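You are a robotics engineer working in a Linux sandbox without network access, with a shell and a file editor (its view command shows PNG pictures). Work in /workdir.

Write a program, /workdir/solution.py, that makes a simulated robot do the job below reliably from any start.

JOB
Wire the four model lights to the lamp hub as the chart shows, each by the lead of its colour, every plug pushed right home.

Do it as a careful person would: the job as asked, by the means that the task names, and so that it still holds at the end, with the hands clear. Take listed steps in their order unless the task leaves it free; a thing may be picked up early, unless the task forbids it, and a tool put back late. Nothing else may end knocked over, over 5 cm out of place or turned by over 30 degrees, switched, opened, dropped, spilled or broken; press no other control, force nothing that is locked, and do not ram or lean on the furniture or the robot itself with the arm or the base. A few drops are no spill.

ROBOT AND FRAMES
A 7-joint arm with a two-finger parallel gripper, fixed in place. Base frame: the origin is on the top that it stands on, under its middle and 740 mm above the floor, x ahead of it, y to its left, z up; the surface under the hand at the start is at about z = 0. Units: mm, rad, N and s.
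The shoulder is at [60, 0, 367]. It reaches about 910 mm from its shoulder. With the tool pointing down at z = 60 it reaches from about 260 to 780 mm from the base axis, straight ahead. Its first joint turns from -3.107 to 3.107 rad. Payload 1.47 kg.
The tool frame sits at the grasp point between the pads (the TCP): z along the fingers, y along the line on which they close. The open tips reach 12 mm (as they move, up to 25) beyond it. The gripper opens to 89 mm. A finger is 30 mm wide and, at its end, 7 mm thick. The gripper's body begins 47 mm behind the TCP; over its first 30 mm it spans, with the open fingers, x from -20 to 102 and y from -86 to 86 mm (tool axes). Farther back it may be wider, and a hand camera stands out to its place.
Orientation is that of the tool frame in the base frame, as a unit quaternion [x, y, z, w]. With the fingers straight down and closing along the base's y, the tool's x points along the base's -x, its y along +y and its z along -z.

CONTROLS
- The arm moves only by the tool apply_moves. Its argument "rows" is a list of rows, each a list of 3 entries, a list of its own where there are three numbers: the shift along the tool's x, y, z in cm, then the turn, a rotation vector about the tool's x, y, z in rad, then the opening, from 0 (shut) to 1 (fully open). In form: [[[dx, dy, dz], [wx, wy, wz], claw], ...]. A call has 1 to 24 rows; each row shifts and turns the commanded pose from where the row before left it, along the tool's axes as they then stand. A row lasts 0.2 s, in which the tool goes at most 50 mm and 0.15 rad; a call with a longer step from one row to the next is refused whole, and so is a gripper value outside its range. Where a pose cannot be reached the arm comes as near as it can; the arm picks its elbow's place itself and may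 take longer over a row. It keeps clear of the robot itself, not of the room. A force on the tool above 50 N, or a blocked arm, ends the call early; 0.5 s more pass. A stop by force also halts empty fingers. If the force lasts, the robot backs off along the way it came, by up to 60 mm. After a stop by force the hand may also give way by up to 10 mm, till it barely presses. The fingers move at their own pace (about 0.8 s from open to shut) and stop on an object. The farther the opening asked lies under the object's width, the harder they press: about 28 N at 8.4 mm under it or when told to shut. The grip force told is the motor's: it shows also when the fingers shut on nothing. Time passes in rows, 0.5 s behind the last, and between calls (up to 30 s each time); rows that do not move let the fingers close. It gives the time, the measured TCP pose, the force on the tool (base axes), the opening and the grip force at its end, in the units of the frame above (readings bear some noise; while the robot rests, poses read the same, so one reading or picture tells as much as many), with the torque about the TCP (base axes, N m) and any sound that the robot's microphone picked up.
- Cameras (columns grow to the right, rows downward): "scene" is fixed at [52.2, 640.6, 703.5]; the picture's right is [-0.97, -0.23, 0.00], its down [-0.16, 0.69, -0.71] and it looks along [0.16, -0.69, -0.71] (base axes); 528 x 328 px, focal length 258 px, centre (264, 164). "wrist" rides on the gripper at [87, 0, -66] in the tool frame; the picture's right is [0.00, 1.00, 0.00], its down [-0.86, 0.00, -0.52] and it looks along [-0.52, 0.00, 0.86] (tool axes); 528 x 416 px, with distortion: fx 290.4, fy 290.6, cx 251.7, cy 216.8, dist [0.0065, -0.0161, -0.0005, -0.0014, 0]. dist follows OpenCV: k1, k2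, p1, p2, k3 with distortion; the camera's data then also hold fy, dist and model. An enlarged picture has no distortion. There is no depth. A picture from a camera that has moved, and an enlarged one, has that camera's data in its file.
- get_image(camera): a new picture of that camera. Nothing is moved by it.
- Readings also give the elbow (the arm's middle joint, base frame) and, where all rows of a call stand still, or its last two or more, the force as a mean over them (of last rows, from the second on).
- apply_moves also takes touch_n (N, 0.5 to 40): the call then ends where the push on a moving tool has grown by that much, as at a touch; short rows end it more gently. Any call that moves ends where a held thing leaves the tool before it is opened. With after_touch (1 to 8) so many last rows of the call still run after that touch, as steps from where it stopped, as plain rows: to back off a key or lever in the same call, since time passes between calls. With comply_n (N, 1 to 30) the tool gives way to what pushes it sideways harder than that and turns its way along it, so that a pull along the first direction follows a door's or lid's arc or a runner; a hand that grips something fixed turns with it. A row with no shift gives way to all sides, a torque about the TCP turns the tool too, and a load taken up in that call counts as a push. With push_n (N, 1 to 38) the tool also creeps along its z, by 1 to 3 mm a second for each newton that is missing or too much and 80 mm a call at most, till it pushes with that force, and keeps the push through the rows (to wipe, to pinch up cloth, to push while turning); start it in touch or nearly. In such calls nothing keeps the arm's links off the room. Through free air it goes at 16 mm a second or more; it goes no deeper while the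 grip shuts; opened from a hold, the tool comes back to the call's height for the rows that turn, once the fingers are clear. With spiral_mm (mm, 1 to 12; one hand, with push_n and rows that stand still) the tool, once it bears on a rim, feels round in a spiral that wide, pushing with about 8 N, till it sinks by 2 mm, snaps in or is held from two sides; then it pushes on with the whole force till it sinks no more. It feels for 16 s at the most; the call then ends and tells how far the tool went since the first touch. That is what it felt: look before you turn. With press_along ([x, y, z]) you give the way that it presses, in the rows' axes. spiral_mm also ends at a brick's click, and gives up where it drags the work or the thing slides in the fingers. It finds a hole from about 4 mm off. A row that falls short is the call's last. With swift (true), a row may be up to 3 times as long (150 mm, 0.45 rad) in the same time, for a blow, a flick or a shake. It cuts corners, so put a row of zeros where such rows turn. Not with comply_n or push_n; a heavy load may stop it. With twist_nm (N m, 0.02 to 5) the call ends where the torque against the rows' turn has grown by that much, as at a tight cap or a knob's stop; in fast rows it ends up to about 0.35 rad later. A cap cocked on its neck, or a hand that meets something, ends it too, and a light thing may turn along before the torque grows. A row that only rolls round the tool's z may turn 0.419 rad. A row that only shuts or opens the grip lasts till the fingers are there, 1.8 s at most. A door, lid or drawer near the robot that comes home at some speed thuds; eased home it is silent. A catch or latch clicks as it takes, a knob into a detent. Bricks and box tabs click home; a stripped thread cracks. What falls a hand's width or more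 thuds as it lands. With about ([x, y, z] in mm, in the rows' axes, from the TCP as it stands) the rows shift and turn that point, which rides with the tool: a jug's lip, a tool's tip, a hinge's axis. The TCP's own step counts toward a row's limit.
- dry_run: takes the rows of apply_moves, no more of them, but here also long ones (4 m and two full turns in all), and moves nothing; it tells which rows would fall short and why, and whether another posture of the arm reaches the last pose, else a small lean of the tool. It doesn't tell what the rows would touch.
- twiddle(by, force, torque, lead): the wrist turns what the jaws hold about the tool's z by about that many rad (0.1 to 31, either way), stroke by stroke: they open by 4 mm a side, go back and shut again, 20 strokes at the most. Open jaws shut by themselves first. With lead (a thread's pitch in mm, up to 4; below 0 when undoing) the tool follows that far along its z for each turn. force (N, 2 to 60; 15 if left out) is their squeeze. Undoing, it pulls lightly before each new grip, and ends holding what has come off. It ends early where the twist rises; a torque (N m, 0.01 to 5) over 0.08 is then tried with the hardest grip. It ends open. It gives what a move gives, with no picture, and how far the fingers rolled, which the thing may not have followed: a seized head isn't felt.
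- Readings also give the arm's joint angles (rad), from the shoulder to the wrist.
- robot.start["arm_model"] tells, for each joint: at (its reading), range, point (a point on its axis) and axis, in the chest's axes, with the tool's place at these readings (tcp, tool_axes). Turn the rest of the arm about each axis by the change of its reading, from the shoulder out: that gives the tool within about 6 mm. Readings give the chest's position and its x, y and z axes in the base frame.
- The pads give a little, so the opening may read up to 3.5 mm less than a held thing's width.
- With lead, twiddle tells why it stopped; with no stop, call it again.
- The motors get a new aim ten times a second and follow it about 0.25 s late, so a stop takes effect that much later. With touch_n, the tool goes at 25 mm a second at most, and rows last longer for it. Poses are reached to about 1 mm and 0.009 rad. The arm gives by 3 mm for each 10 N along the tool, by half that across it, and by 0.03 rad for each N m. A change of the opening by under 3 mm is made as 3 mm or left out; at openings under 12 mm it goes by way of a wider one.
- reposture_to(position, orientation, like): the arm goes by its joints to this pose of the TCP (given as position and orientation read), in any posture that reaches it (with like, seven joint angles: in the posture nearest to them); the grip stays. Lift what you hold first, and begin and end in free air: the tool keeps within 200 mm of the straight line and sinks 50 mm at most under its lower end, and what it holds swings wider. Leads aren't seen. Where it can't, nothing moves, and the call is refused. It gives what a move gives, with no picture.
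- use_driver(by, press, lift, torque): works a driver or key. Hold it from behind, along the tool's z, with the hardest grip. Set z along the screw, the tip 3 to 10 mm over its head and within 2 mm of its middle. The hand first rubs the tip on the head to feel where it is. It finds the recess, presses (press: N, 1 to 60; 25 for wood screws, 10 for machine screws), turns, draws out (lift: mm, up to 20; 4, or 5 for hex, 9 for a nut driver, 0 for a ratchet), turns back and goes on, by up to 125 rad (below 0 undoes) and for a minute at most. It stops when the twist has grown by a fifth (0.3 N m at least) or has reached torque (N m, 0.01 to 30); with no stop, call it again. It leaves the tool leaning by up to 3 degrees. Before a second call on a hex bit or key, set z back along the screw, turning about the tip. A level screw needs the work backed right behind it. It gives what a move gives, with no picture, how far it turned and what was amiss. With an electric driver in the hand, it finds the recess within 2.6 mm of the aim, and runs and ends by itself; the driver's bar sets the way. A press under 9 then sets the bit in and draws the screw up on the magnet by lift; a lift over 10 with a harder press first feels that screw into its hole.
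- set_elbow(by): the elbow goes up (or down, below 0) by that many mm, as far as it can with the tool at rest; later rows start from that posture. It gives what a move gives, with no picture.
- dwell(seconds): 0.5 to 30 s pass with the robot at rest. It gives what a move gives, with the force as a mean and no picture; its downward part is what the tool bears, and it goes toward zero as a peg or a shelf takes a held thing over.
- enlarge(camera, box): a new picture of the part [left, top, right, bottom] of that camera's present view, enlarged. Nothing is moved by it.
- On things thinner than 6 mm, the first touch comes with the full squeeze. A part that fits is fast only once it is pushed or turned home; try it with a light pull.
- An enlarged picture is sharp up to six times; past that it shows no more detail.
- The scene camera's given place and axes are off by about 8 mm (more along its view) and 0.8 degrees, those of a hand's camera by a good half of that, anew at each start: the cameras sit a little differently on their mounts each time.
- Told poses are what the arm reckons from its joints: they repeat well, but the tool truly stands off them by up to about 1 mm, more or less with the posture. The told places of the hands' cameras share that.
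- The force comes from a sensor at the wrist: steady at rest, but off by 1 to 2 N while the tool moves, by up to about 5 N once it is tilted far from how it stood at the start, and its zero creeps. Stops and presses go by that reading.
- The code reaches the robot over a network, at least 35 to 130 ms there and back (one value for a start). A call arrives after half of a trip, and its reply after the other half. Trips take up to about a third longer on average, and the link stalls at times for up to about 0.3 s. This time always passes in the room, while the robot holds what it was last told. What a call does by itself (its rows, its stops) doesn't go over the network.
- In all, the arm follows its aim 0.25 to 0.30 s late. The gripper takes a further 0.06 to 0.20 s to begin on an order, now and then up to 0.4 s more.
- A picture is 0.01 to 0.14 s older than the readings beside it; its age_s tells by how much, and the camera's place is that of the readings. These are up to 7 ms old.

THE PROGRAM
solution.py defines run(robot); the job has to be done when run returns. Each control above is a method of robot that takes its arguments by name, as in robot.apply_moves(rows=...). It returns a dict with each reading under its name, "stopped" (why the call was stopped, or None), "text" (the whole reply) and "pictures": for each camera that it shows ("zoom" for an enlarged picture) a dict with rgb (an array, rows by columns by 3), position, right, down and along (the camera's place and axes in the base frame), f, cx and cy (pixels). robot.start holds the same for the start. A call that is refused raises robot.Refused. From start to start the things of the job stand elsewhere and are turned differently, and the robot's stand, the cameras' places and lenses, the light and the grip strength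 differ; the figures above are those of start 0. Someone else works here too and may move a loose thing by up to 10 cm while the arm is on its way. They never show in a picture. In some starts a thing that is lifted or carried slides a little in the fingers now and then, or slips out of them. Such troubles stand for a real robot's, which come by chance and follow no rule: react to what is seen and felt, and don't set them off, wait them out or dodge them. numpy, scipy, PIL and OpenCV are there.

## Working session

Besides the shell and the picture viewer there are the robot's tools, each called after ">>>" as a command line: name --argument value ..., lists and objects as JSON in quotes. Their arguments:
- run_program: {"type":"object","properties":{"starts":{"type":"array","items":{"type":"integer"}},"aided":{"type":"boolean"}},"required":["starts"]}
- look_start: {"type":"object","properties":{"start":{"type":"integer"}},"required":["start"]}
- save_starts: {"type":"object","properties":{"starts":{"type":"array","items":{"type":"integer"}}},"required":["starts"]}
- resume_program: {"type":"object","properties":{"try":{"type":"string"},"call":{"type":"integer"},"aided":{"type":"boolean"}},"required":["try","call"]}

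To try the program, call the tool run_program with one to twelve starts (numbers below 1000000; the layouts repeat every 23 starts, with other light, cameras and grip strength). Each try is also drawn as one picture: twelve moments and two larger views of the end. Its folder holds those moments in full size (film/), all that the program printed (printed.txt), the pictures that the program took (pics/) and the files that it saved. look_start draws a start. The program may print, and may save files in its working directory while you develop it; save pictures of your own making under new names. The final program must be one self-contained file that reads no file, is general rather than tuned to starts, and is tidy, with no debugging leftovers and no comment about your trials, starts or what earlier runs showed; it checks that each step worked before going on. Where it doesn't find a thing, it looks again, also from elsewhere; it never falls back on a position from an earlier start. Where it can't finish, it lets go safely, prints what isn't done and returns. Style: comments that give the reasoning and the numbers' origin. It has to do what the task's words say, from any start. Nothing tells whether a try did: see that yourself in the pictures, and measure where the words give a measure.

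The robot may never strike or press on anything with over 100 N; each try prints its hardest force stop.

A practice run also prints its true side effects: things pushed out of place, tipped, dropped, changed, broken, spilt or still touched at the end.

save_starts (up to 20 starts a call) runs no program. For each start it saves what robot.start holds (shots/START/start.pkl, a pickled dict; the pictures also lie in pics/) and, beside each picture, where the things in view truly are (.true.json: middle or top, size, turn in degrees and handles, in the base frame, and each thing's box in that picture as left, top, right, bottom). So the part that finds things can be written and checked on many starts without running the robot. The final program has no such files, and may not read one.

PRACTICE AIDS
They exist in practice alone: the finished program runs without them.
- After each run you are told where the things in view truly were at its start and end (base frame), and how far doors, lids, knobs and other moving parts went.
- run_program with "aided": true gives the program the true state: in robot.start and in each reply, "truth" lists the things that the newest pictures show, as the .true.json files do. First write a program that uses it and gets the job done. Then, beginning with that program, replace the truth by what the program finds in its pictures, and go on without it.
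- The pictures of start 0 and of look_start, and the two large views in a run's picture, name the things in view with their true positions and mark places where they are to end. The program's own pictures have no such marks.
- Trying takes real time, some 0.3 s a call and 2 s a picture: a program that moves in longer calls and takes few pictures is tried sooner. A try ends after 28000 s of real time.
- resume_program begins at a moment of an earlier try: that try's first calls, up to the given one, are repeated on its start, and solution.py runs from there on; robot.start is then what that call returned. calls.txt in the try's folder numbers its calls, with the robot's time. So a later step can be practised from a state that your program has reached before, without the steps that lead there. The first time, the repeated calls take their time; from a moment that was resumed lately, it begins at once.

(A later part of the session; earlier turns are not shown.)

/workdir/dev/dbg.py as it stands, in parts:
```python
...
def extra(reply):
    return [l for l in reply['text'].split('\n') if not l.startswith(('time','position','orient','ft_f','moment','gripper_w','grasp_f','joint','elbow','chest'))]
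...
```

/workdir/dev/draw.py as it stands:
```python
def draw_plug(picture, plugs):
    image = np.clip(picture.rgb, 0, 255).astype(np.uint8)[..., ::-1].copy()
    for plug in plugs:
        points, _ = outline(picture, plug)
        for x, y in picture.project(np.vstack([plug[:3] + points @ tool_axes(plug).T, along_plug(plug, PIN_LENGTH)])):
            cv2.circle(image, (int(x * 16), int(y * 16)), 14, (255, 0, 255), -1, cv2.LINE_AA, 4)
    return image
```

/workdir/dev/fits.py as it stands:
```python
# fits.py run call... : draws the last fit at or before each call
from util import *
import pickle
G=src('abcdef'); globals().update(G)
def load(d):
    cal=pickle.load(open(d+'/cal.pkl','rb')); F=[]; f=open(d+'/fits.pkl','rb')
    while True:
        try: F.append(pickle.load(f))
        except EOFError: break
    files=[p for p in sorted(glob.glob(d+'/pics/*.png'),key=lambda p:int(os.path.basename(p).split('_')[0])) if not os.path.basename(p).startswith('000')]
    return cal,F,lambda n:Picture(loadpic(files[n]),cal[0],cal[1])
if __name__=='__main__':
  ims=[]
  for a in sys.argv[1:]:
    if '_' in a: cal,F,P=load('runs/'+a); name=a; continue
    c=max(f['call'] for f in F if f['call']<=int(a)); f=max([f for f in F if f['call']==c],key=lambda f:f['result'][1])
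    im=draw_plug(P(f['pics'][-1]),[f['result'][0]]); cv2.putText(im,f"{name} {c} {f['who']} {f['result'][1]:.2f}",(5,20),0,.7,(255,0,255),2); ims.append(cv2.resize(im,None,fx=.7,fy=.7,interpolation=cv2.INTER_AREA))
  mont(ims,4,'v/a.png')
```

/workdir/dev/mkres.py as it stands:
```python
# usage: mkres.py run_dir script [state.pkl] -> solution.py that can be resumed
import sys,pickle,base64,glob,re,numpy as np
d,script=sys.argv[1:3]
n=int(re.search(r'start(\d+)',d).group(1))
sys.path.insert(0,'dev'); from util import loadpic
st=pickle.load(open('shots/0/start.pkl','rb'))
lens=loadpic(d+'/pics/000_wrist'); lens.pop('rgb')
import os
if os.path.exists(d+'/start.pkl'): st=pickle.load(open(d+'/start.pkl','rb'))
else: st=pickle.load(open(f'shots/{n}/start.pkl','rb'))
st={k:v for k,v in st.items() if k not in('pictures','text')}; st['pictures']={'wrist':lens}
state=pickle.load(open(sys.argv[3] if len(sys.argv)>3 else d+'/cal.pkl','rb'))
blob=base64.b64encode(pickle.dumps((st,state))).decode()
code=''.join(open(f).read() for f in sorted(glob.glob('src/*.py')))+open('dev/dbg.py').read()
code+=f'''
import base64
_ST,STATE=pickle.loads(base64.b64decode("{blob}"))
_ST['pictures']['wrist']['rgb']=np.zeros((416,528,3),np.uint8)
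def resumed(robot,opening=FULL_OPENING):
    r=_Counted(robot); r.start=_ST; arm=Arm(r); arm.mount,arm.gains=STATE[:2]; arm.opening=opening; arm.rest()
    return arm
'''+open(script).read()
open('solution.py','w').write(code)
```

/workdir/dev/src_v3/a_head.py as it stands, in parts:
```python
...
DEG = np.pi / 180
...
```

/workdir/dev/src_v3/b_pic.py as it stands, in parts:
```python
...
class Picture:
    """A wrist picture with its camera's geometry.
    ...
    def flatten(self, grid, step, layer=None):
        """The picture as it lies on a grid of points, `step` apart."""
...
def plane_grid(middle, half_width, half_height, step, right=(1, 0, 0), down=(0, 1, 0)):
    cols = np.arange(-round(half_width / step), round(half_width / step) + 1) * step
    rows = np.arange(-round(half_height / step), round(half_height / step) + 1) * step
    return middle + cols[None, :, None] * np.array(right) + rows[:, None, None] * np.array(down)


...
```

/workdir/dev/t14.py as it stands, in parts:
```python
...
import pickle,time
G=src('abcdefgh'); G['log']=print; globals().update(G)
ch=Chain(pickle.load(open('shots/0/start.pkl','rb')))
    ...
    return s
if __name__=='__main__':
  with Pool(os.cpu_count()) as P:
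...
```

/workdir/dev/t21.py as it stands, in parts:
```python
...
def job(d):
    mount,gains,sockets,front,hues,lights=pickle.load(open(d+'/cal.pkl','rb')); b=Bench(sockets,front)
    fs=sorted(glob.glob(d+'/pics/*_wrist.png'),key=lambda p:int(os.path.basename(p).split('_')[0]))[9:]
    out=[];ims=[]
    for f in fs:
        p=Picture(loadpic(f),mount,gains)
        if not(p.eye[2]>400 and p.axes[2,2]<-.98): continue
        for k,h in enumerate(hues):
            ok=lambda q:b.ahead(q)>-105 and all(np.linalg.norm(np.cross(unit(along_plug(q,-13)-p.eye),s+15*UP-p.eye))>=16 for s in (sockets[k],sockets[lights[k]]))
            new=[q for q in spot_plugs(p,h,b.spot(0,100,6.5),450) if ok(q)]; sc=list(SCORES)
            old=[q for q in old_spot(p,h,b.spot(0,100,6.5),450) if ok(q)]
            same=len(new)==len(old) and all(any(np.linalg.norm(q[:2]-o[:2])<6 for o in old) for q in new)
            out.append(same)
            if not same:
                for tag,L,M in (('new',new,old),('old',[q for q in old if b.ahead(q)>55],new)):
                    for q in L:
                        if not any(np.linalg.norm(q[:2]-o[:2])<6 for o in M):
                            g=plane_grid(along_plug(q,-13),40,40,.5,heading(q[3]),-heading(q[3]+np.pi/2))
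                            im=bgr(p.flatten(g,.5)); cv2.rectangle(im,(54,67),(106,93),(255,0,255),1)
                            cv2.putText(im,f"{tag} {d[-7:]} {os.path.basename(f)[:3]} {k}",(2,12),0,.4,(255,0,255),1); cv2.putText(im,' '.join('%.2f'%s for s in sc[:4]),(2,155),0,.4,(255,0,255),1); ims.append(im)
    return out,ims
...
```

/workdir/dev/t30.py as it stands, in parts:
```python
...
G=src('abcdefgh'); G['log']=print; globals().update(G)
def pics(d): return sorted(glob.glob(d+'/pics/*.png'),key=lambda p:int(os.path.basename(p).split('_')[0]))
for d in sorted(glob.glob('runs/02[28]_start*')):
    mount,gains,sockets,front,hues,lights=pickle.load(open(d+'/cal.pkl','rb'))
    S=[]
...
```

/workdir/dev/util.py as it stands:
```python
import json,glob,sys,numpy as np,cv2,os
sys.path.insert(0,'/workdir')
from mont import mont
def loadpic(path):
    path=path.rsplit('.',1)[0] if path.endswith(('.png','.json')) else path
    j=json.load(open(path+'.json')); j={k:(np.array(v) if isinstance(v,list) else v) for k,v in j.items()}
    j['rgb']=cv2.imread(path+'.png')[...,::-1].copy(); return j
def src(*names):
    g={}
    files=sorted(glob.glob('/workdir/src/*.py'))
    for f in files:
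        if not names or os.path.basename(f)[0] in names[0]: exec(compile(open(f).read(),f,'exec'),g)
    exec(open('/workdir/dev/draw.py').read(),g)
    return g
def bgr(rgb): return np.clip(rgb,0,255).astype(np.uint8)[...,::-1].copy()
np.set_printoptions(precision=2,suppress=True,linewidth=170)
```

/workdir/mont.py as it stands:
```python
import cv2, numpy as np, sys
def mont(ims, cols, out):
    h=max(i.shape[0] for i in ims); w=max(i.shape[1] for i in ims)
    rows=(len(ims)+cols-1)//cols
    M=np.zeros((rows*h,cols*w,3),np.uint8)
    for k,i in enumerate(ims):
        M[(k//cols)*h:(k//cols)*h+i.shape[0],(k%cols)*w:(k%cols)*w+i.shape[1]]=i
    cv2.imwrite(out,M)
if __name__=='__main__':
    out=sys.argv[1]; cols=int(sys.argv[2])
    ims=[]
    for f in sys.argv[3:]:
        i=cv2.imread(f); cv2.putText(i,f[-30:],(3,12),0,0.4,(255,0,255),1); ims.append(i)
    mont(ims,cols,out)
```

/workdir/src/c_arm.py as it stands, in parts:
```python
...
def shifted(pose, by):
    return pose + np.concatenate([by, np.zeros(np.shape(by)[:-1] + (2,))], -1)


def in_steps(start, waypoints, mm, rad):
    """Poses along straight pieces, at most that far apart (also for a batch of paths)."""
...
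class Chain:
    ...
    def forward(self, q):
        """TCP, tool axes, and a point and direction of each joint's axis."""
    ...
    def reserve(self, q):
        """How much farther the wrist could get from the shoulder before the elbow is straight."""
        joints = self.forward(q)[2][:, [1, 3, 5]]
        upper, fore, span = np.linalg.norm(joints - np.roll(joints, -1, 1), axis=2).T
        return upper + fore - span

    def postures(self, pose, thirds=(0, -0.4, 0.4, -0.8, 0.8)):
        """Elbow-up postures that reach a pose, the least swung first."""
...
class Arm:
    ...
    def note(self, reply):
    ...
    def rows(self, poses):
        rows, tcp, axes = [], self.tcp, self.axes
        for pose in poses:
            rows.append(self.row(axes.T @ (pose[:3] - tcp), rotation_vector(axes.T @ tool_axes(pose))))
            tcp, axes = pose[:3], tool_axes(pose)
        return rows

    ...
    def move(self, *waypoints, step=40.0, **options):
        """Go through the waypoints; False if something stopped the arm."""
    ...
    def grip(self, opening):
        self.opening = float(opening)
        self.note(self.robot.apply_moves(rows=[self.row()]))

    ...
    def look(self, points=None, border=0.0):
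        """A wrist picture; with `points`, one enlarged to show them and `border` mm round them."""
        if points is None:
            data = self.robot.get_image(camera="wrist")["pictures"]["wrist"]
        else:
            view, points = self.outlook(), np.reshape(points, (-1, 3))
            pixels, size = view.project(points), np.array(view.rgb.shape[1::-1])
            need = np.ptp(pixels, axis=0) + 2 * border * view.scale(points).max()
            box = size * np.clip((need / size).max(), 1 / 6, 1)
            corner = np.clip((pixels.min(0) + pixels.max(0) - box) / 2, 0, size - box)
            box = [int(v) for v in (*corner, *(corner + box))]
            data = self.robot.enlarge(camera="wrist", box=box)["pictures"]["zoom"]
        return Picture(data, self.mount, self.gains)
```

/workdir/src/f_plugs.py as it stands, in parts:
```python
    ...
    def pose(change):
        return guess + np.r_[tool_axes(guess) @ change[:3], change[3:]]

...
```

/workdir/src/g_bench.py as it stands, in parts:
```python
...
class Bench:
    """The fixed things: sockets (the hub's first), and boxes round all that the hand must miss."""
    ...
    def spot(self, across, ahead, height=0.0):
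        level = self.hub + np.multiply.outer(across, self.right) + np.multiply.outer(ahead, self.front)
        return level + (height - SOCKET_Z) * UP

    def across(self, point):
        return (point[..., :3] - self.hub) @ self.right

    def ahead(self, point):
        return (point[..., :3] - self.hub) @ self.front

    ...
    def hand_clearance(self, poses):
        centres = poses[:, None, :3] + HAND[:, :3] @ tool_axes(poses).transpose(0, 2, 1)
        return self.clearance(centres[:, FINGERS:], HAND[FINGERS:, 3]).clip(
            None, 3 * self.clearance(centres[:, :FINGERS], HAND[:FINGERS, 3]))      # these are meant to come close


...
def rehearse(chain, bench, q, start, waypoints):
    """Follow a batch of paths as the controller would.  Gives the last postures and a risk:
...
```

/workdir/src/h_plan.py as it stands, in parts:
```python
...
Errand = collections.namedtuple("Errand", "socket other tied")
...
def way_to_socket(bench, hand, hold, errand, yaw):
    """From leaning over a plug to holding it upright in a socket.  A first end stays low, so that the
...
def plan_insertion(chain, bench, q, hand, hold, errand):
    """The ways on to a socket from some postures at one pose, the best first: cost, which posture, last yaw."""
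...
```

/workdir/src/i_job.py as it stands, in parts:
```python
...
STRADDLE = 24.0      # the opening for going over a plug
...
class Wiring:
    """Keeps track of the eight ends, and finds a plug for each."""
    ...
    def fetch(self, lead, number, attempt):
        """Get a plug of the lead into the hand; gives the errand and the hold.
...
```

```bash
cd /workdir && grep -H "port" runs/031_*/log.txt; cat > dev/pic_at.py <<'EOF'
# pic_at.py run call call ... : the pictures taken at these logged calls (or the latest before)
from util import *
d='runs/'+sys.argv[1]
calls=[l.split() for l in open(d+'/calls.txt')]
pc=[int(c[0]) for c in calls if c[3] in('get_image','enlarge')]
fs=sorted([f for f in glob.glob(d+'/pics/*.png') if not os.path.basename(f).startswith('000')],key=lambda p:int(os.path.basename(p).split('_')[0]))
# the log counts dry runs too
pl=open(d+'/calls.txt').read().count('dry_run')
ims=[]
for a in sys.argv[2:]:
    lo,hi=(list(map(int,a.split('-')))*2)[:2]
    ks=[k for k,c in enumerate(pc) if lo<=c<=hi] or [max(k for k,c in enumerate(pc) if c<=lo)]
    for k in ks:
        p=loadpic(fs[k-len(pc)]); i=bgr(p['rgb'].astype(float)*min(170./float(np.percentile(p['rgb'],70)),1.6)); i=cv2.resize(i,(396,312),interpolation=cv2.INTER_AREA)
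        cv2.putText(i,str(pc[k]),(3,15),0,.6,(255,0,255),2); ims.append(i)
mont(ims,4,'v/a.png'); print(len(pc),len(fs),pl)
EOF
python3 dev/pic_at.py 031_start35 305-315 334-343 360-372; sed -n '/^\[360\]/,/seated/p' runs/031_start35/log.txt | cut -c1-150
```

```text
runs/031_start35/log.txt:[196] port [0.11 0.   0.   0.  ]
128 128 12
[360] == 2 2
[370] loose [568. 192.   5.] [116.  90.] 1.0 True [0.  0.3 0.3 0.8 0.8 1.8 2.2]
[371] loose [546. 158.   6.] [97. 89.] 1.0 True [0.  0.3 0.3 0.8 0.8 1.9 2.3]
[371] plan [1.3] 60
[371] moving 1.76 16 3.141592653589793 [720. 150.] [97. 70.]
[378] found [545.3 158.3   5.9] [96.4 74.4] 1.0 1.0
[393] loose [568. 192.   5.] [116.  90.] 1.0 True [0.  0.3 0.3 0.8 0.8 1.8 2.2]
[394] loose [730. 145.   3.] [15. 86.] 0.97 True [0.  0.3 0.3 0.8 0.8 1.8 2.2]
[394] plan [100.    0.6] 60
[401] found [568.5 192.3   6.2] [116.4  90.1] 1.0 0.93
[406] hold 0.0 13.2 [-0.   0.5 -0.5] [-1.   0.5 38.6] 29.9 0.95
[407] insert 0.28 [116. 100.  47.]
[418] sight [ 0.6 -0.1  0.1] 2 [-0.   0.2 -0.1] 0.84
[429] press 10.3:0/0 8.4:2/1 7.5:4/1 6.7:6/0 5.8:8/1 5.2:10/1 2.6:10/1 0.7:9/1S 0.4:16/3
[433] seated [-0.1 -0.2 -0.3] 0.95 True
```

View /workdir/v/a.png

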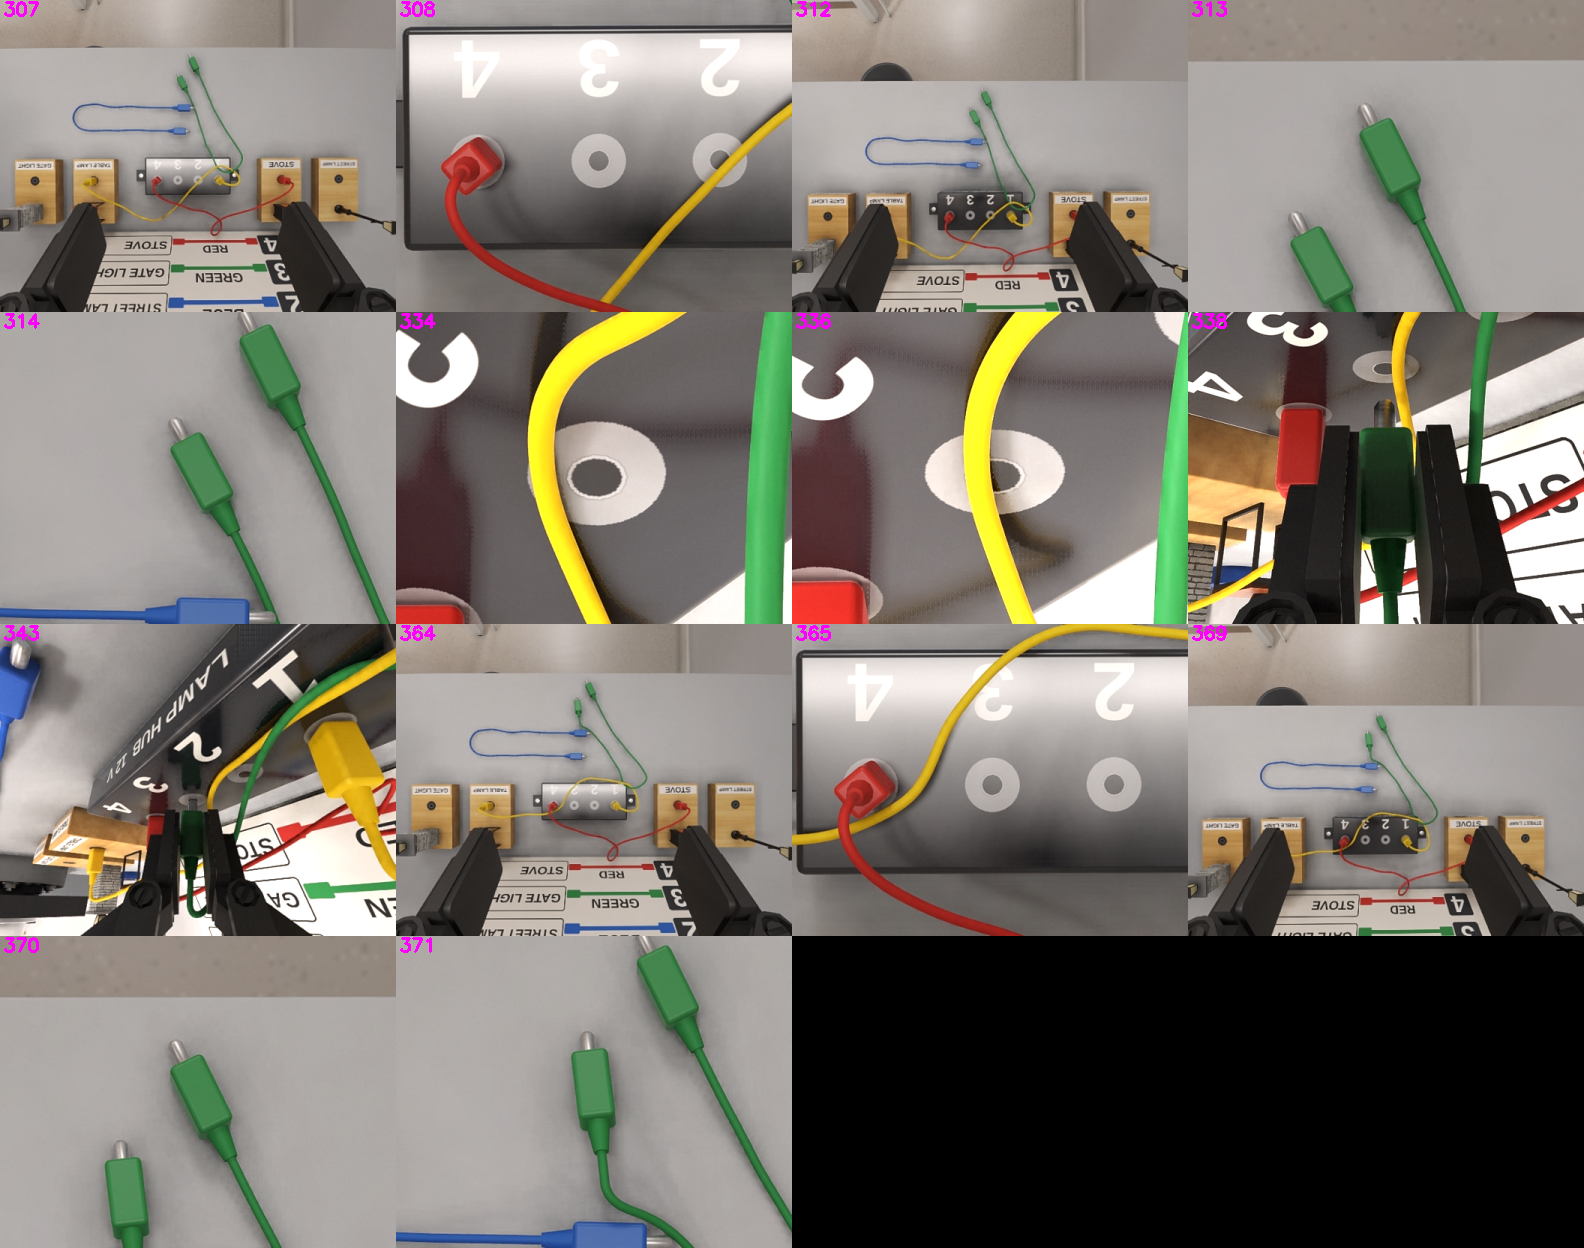

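```bash
cd /workdir && cat > dev/first.py <<'EOF'
from util import *
import pickle
G=src('abcdefgh'); globals().update(G)
def first(d):
    mount,gains,sockets,front,hues,lights=pickle.load(open(d+'/cal.pkl','rb')); b=Bench(sockets,front)
    for f in sorted(glob.glob(d+'/pics/*_wrist.png'),key=lambda p:int(os.path.basename(p).split('_')[0]))[6:]:
        p=Picture(loadpic(f),mount,gains)
        if p.axes[2,2]<-.99 and abs(b.ahead(p.eye)-110)<12 and abs(b.across(p.eye))<12: return p,b,hues
if __name__=='__main__':
    ims=[]
    for n in sys.argv[1:]:
        p,b,hues=first('runs/'+n)
        i=bgr(p.flatten(plane_grid(b.spot(0,130,2),380,170,1.45,b.right,-b.front),1.45)*170./np.percentile(p.rgb,70)); cv2.putText(i,n,(3,15),0,.5,(255,0,255),1); ims.append(i)
    mont(ims,3,'v/a.png')
EOF
python3 dev/first.py 022_start26 022_start27 022_start28 028_start29 028_start30 028_start31 028_start32 028_start33 028_start34 031_start35 031_start36 031_start37 031_start38 031_start39
```

```text
(no output)
```

View /workdir/v/a.png

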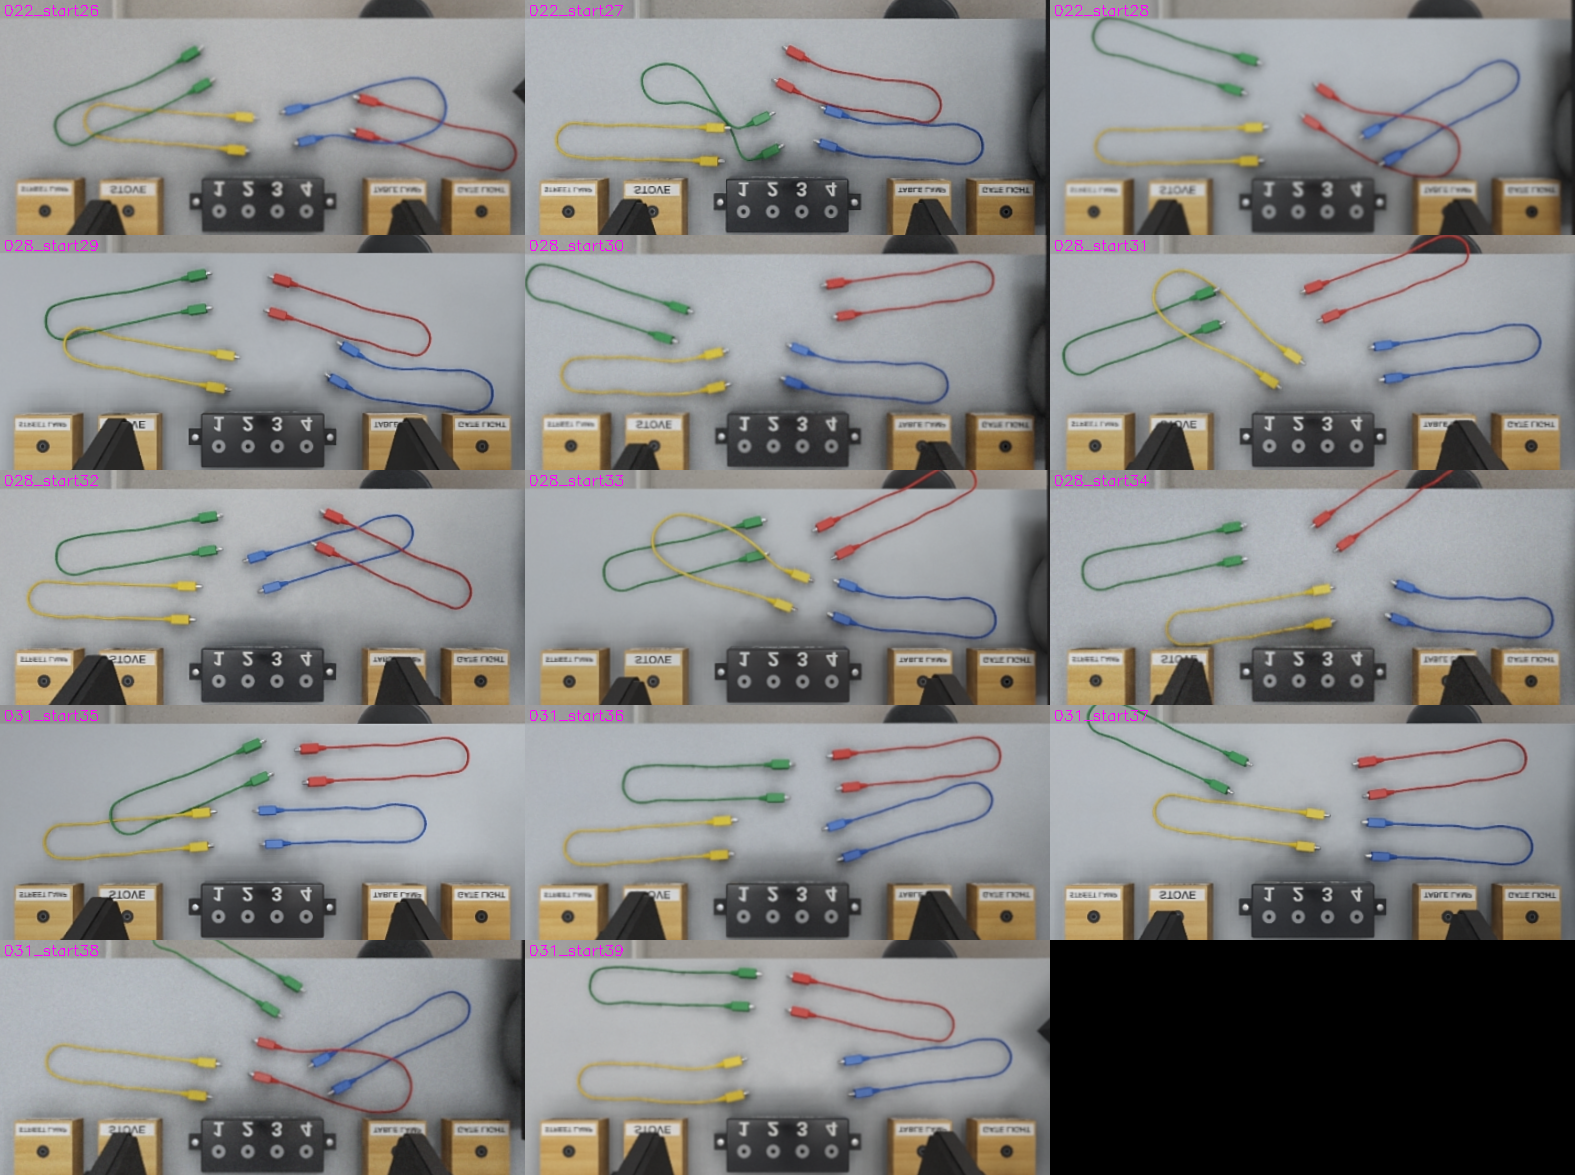

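```bash
cd /workdir && cat > dev/x4.py <<'EOF'
def run(robot):
    arm=resumed(robot,0)
    def st(): print(arm.tcp,np.degrees(arm.pose[3:]),arm.force,arm.joints,arm.chain.reserve(arm.joints[None]),"roll %.3f"%arm.axes[2,1])
    st()
    away=shifted(arm.pose,-45*arm.axes[:,2]); print(away[:3])
    arm.grip(STRADDLE); st()
    try: arm.move(away,step=15)
    except Trouble as t: print(t)
    st(); print(extra(arm.reply))
    try: arm.move(away,step=15)
    except Trouble as t: print(t)
    st(); print(extra(arm.reply))
EOF
python3 dev/mkres.py runs/031_start39 dev/x4.py; grep "^\[444\]" runs/031_start39/log.txt;  grep "^\[592\]\|^\[615\]" runs/031_start36/log.txt
```

```text
[444] press 9.6:1/1 8.9:3/1 8.5:3/0 7.9:5/2 7.2:7/3 7.1:6/1 6.8:8/1 6.1:11/3 5.9:11/1 5.4:13/1 5.3:16/3 5.0:16/1 4.7:17/0 2.1:16/2 0.6:19/5S 0.4:18/2
[592] press 10.9:0/3 10.0:2/4 8.6:7/4 8.2:6/1 8.0:9/3 7.7:9/2 7.4:12/3 7.3:12/1 7.0:14/2 7.0:16/1 6.7:18/2 5.0:18/1 4.1:19/0 3.2:21/3S 3.0:21/1
[615] press 1.8:3/3 1.8:4/2 1.6:4/2 1.7:9/4 1.7:9/0 1.7:12/2 1.5:12/2 1.1:15/4 0.9:15/1 0.9:19/5 0.8:18/2 0.6:22/4 0.5:22/0 0.1:25/4 -0.2:21/7 -0.5:29/10 -0.7:19/10
```

>>> resume_program --try "031_start39" --call 445

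```text
start 39: the program ran to its end; ended at 727 s after 4 calls; force stops 0; side effects: none; picture: runs/032_start39/film.png
truly, at the start (base frame, mm): blue lead middle [222.0, 245.0, 2.0]; blue plug middle [314.0, 344.0, 7.0], turned -162.0 degrees; blue plug middle [337.0, 301.0, 7.0], turned 119.0 degrees; red lead middle [231.0, 355.0, 2.0]; red plug middle [284.0, 479.0, 7.0], turned 65.0 degrees; red plug middle [320.0, 446.0, 7.0], turned -43.0 degrees; yellow lead middle [550.0, 533.0, 2.0]; yellow plug middle [439.0, 465.0, 7.0], turned -102.0 degrees; yellow plug middle [472.0, 428.0, 7.0], turned 56.0 degrees; green lead middle [441.0, 622.0, 2.0]; green plug middle [334.0, 540.0, 7.0], turned 148.0 degrees; green plug middle [375.0, 514.0, 7.0], turned 165.0 degrees; wiring chart middle [620.0, 189.0, 133.0], turned -135.0 degrees
truly, at the end (base frame, mm): blue lead middle [614.0, 407.0, 68.0]; blue plug middle [682.0, 534.0, 42.0], turned 19.0 degrees; blue plug middle [484.0, 336.0, 42.0], turned -55.0 degrees; red lead middle [545.0, 329.0, 52.0]; red plug middle [601.0, 452.0, 42.0], turned -35.0 degrees; red plug middle [428.0, 279.0, 42.0], turned -100.0 degrees; yellow lead middle [454.0, 314.0, 59.0]; yellow plug middle [339.0, 191.0, 42.0], turned 122.0 degrees; yellow plug middle [513.0, 364.0, 42.0], turned -179.0 degrees; green lead middle [441.0, 622.0, 2.0]; green plug middle [334.0, 540.0, 7.0], turned 148.0 degrees; green plug middle [375.0, 514.0, 7.0], turned 165.0 degrees; wiring chart middle [620.0, 189.0, 133.0], turned -135.0 degrees
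[661.3 526.9  60.5] [-160.6  -38.5] [2.9 2.  7.2] [ 0.6   1.32  0.26  0.95 -1.15  0.43 -1.93] [24.13] roll 0.001
[634.89 517.56  95.72]
[661.1 526.9  60.3] [-160.59  -38.64] [0.5 0.5 0.6] [ 0.6   1.32  0.25  0.95 -1.15  0.43 -1.93] [24.3] roll 0.000
the arm fell short of a pose
[631.9 514.9  88.4] [-160.93  -37.43] [0.5 0.3 0.3] [ 0.6   1.12  0.22  1.21 -1.19  0.41 -1.81] [51.87] roll -0.007
[]
[635.2 518.2  96.4] [-160.49  -38.74] [0.5 0.1 0.3] [ 0.6   1.12  0.21  1.2  -1.21  0.4  -1.8 ] [51.36] roll -0.000
[]
```

```bash
cd /workdir && cat > dev/x6.py <<'EOF'
def run(robot):
    arm=resumed(robot,STATE[8])
    mount,gains,sockets,front,hues,lights,standing=STATE[:7]
    bench=Bench(sockets,front); bench.standing|=standing; w=Wiring(arm,bench,hues,lights)
    old=arm.fly
    def fly(pose,posture=None):
        try: old(pose,posture)
        except Trouble as t:
            print(t,arm.joints,posture,arm.pose,pose)
            for name,q in (("mid",(arm.joints+posture)/2),):
                tcp,tool,_,_=arm.chain.forward(q[None]); print(tcp,tool[0][:,2])
                try:
                    arm.note(robot.reposture_to(position=tcp[0].tolist(),like=q.tolist(),orientation=Rotation.from_matrix(tool[0]).as_quat().tolist())); print("mid ok",arm.joints)
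                    old(pose,posture); print("ok",arm.joints)
                except Exception as e: print(e)
            raise SystemError
    arm.fly=fly
    try: w.fetch(2,2,2)
    except SystemError: pass
EOF
ls runs/031_start38/state*; python3 dev/mkres.py runs/031_start38 dev/x6.py runs/031_start38/state_403.pkl; python3 dev/fits.py 031_start38 340 352 | tail -3
```

```text
runs/031_start38/state_121.pkl
runs/031_start38/state_169.pkl
runs/031_start38/state_245.pkl
runs/031_start38/state_317.pkl
runs/031_start38/state_366.pkl
runs/031_start38/state_403.pkl
runs/031_start38/state_417.pkl
runs/031_start38/state_44.pkl
runs/031_start38/state_493.pkl
runs/031_start38/state_540.pkl
runs/031_start38/state_616.pkl
```

>>> resume_program --try "031_start38" --call 403

```text
start 38: the program ran to its end; ended at 686 s after 11 calls; force stops 0; side effects: none; picture: runs/033_start38/film.png
truly, at the start (base frame, mm): blue lead middle [247.0, 12.0, 2.0]; blue plug middle [375.0, -28.0, 7.0], turned -27.0 degrees; blue plug middle [346.0, -67.0, 7.0], turned -16.0 degrees; red lead middle [332.0, -56.0, 4.0]; red plug middle [454.0, -6.0, 7.0], turned 8.0 degrees; red plug middle [459.0, -54.0, 7.0], turned 22.0 degrees; yellow lead middle [675.0, -41.0, 2.0]; yellow plug middle [540.0, -33.0, 7.0], turned -174.0 degrees; yellow plug middle [553.0, -80.0, 7.0], turned 34.0 degrees; green lead middle [542.0, 129.0, -7.0]; green plug middle [417.0, 80.0, 7.0], turned 153.0 degrees; green plug middle [449.0, 44.0, 7.0], turned 142.0 degrees; wiring chart middle [460.0, -369.0, 133.0], turned 180.0 degrees
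truly, at the end (base frame, mm): blue lead middle [247.0, 12.0, 2.0]; blue plug middle [375.0, -28.0, 7.0], turned 76.0 degrees; blue plug middle [346.0, -67.0, 7.0], turned 57.0 degrees; red lead middle [518.0, -202.0, 70.0]; red plug middle [400.0, -155.0, 42.0], turned -160.0 degrees; yellow lead middle [395.0, -110.0, 46.0]; yellow plug middle [275.0, -155.0, 42.0], turned 10.0 degrees; yellow plug middle [520.0, -155.0, 42.0], turned 144.0 degrees; green lead middle [508.0, -23.0, 3.0]; green plug middle [406.0, 83.0, 7.0], turned -84.0 degrees; green plug middle [552.0, 40.0, 8.0], turned 55.0 degrees
a change of posture was refused: it found no way there; nothing moved [-0.35 -0.06 -0.12  2.05  0.47  1.44 -2.18] [-0.51 -0.72  0.4   2.51  0.27  1.32 -2.82] [459.7  -83.3  359.7    1.57   0.54] [349.26   0.6  360.     2.55   0.  ]
[[405.79 -19.86 378.79]] [-0.01  0.33 -0.95]
mid ok [-0.4  -0.39  0.11  2.29  0.36  1.37 -2.5 ]
a change of posture was refused: it found no way there; nothing moved
```

```bash
cd /workdir && cat > dev/x6.py <<'EOF'
def run(robot):
    arm=resumed(robot,STATE[8])
    home=np.array([459.7,-83.3,360,1.57,0.54])
    pose=np.array([349.26,0.6,360.,2.55,0.])
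    for name,p,thirds in (("same",pose,(0,-.4,.4,-.8,.8)),("out",pose+[50,0,0,0,0],(.4,)),("yaw",pose+[0,0,0,-.3,0],(.4,)),("low",pose+[0,0,-60,0,0],(.4,))):
        for third in thirds:
            qs=arm.chain.postures(p,(third,))
            if not len(qs): print(name,third,"none"); continue
            arm.fly(home)
            try: arm.fly(p,qs[0]); print(name,third,qs[0],"ok",arm.joints)
            except Trouble as t: print(name,third,qs[0],str(t)[32:60])
    arm.fly(home)
    print(robot.dry_run(rows=arm.rows(in_steps(arm.pose,[pose],150,.6)))['text'])
EOF
python3 dev/mkres.py runs/031_start38 dev/x6.py runs/031_start38/state_403.pkl
```

```text
(no output)
```

>>> resume_program --try "031_start38" --call 403

```text
start 38: the program ran to its end; ended at 718 s after 34 calls; force stops 0; side effects: none; picture: runs/034_start38/film.png
truly, at the start (base frame, mm): blue lead middle [247.0, 12.0, 2.0]; blue plug middle [375.0, -28.0, 7.0], turned -27.0 degrees; blue plug middle [346.0, -67.0, 7.0], turned -16.0 degrees; red lead middle [332.0, -56.0, 4.0]; red plug middle [454.0, -6.0, 7.0], turned 8.0 degrees; red plug middle [459.0, -54.0, 7.0], turned 22.0 degrees; yellow lead middle [675.0, -41.0, 2.0]; yellow plug middle [540.0, -33.0, 7.0], turned -174.0 degrees; yellow plug middle [553.0, -80.0, 7.0], turned 34.0 degrees; green lead middle [542.0, 129.0, -7.0]; green plug middle [417.0, 80.0, 7.0], turned 153.0 degrees; green plug middle [449.0, 44.0, 7.0], turned 142.0 degrees; wiring chart middle [460.0, -369.0, 133.0], turned 180.0 degrees
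truly, at the end (base frame, mm): blue lead middle [247.0, 12.0, 2.0]; blue plug middle [375.0, -28.0, 7.0], turned 76.0 degrees; blue plug middle [346.0, -67.0, 7.0], turned 57.0 degrees; red lead middle [518.0, -202.0, 70.0]; red plug middle [645.0, -155.0, 42.0], turned 0.0 degrees; red plug middle [400.0, -155.0, 42.0], turned -160.0 degrees; yellow lead middle [395.0, -110.0, 46.0]; yellow plug middle [275.0, -155.0, 42.0], turned 10.0 degrees; green lead middle [508.0, -23.0, 3.0]; green plug middle [406.0, 83.0, 7.0], turned -84.0 degrees; green plug middle [552.0, 40.0, 8.0], turned 55.0 degrees; wiring chart middle [460.0, -369.0, 133.0], turned 180.0 degrees
same 0 [ 0.   -0.66 -0.    2.52  0.    1.28 -2.55] ok [ 0.04 -0.66 -0.03  2.52 -0.02  1.28 -2.53]
same -0.4 [ 0.51 -0.72 -0.4   2.51 -0.27  1.32 -2.28] ok [ 0.51 -0.72 -0.4   2.51 -0.27  1.32 -2.28]
same 0.4 [-0.51 -0.72  0.4   2.51  0.27  1.32 -2.82]  it found no way there; noth
same -0.8 [ 1.22 -1.11 -0.8   2.45 -0.7   1.62 -1.81] ok [ 1.18 -1.07 -0.79  2.46 -0.67  1.59 -1.83]
same 0.8 [-1.21 -1.11  0.8   2.45  0.7   1.62  2.99]  it found no way there; noth
out 0.4 [-0.47 -0.51  0.4   2.38  0.2   1.24 -2.74] ok [-0.41 -0.5   0.35  2.39  0.17  1.23 -2.71]
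yaw 0.4 [-0.51 -0.72  0.4   2.51  0.27  1.32 -2.52]  it found no way there; noth
low 0.4 [-0.44 -0.67  0.4   2.66  0.27  1.13 -2.79] ok [-0.38 -0.66  0.34  2.67  0.23  1.11 -2.76]
every row is in reach
```

View /workdir/v/a.png

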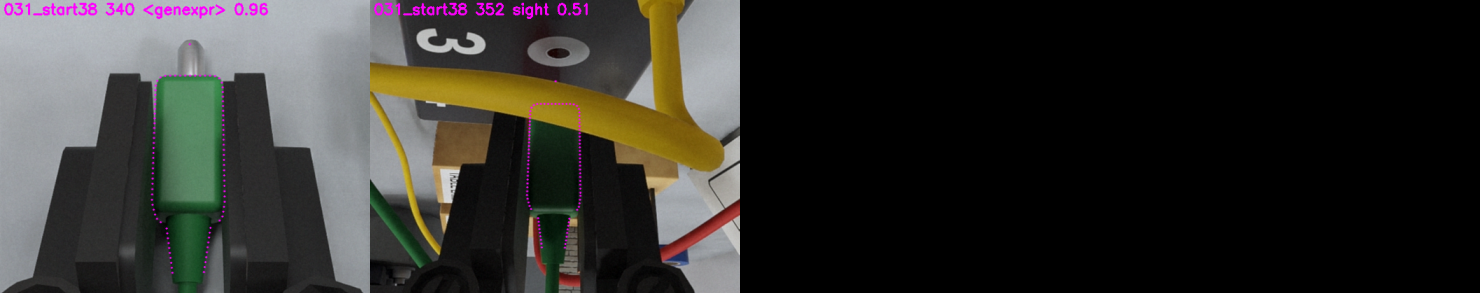

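```bash
cd /workdir && python3 dev/pic_at.py 031_start37 249 262-263 544 550-558 569 640-642; cat > dev/x7.py <<'EOF'
def run(robot):
    arm=resumed(robot,0)
    mount,gains,sockets,front,hues,lights,standing=STATE[:7]
    bench=Bench(sockets,front); bench.standing|=standing
    hold=(np.array([2.9,.2,38.6]),38.3*DEG); errand=Errand(sockets[5],sockets[3],True)
    print(arm.joints,arm.pose)
    costs,_,yaws=plan_insertion(arm.chain,bench,arm.joints[None],arm.pose,hold,errand); print(costs,np.degrees(yaws))
    q=arm.joints[None]; start=arm.pose
    for w in way_to_socket(bench,arm.pose,hold,errand,yaws[0]):
        q,r=rehearse(arm.chain,bench,q,start,[w]); start=w; print(w,q,r,bench.hand_clearance(w[None]))
EOF
python3 dev/mkres.py runs/031_start37 dev/x7.py runs/031_start37/state_245.pkl
```

```text
140 140 11
```

>>> resume_program --try "031_start37" --call 262

```text
start 37: the program ran to its end; ended at 410 s after 1 calls; force stops 0; side effects: red lead a is still touched; picture: runs/035_start37/film.png
truly, at the start (base frame, mm): blue lead middle [287.0, -5.0, 2.0]; blue plug middle [418.0, 24.0, 7.0], turned 163.0 degrees; blue plug middle [413.0, -24.0, 7.0], turned 85.0 degrees; red lead middle [297.0, 108.0, 2.0]; red plug middle [431.0, 112.0, 7.0], turned 0.0 degrees; red plug middle [417.0, 65.0, 7.0], turned -108.0 degrees; yellow lead middle [642.0, 30.0, 2.0]; yellow plug middle [507.0, 37.0, 7.0], turned -174.0 degrees; yellow plug middle [521.0, -9.0, 7.0], turned 35.0 degrees; green lead middle [748.0, 151.0, 2.0]; green plug middle [617.0, 116.0, 7.0], turned 124.0 degrees; green plug middle [645.0, 76.0, 7.0], turned 111.0 degrees; wiring chart middle [510.0, -319.0, 133.0], turned 180.0 degrees
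truly, at the end (base frame, mm): blue lead middle [287.0, -5.0, 2.0]; red lead middle [400.0, -72.0, 35.0]; red plug middle [439.0, 117.0, 7.0], turned 159.0 degrees; green lead middle [748.0, 151.0, 2.0]; green plug middle [617.0, 116.0, 7.0], turned 124.0 degrees; green plug middle [645.0, 76.0, 7.0], turned 119.0 degrees; wiring chart middle [510.0, -319.0, 133.0], turned 180.0 degrees
[-1.35  1.29  0.93  2.65  0.21 -0.21 -2.1 ] [430.8   99.9   28.4   -5.17   0.9 ]
[ 118.42  118.44  118.46  118.52  118.65  118.83  119.07  120.81  139.99  191.22  649.11 1339.54 1479.63 2414.45 3637.94] [-280.34 -270.34 -290.34 -260.34 -250.34 -240.34 -230.34 -220.34 -300.34 -210.34 -310.34 -200.34 -320.34 -330.34 -340.34]
[430.8   99.9   68.4   -5.17   0.9 ] [[-1.41  1.17  1.03  2.72  0.25 -0.18 -2.04]] [0.] [38.77]
[440.77 120.12 219.36  -5.17   0.17] [[-2.12  0.18  2.37  2.57  0.01  0.59 -0.87]] [1.64] [245.92]
[ 568.56 -168.97  312.63   -4.89    0.  ] [[-2.57 -0.4   2.11  1.78  0.37  1.17 -1.97]] [0.] [136.55]
[ 568.56 -168.97  178.83   -4.89    0.  ] [[-2.69 -0.6   2.27  1.93  0.58  0.89 -2.1 ]] [0.] [56.22]
[623.44 -65.11 165.55  -4.89  -0.67] [[-2.24 -1.04  2.1   1.67  0.23  1.01 -1.45]] [0.03] [79.68]
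[698.18 -85.72 155.32  -4.89  -0.67] [[-2.52 -1.2   2.17  1.23  0.25  1.15 -1.46]] [0.01] [57.01]
[698.18 -85.72  60.32  -4.89  -0.67] [[-2.57 -1.37  2.24  1.16  0.29  1.06 -1.39]] [0.01] [12.88]
```

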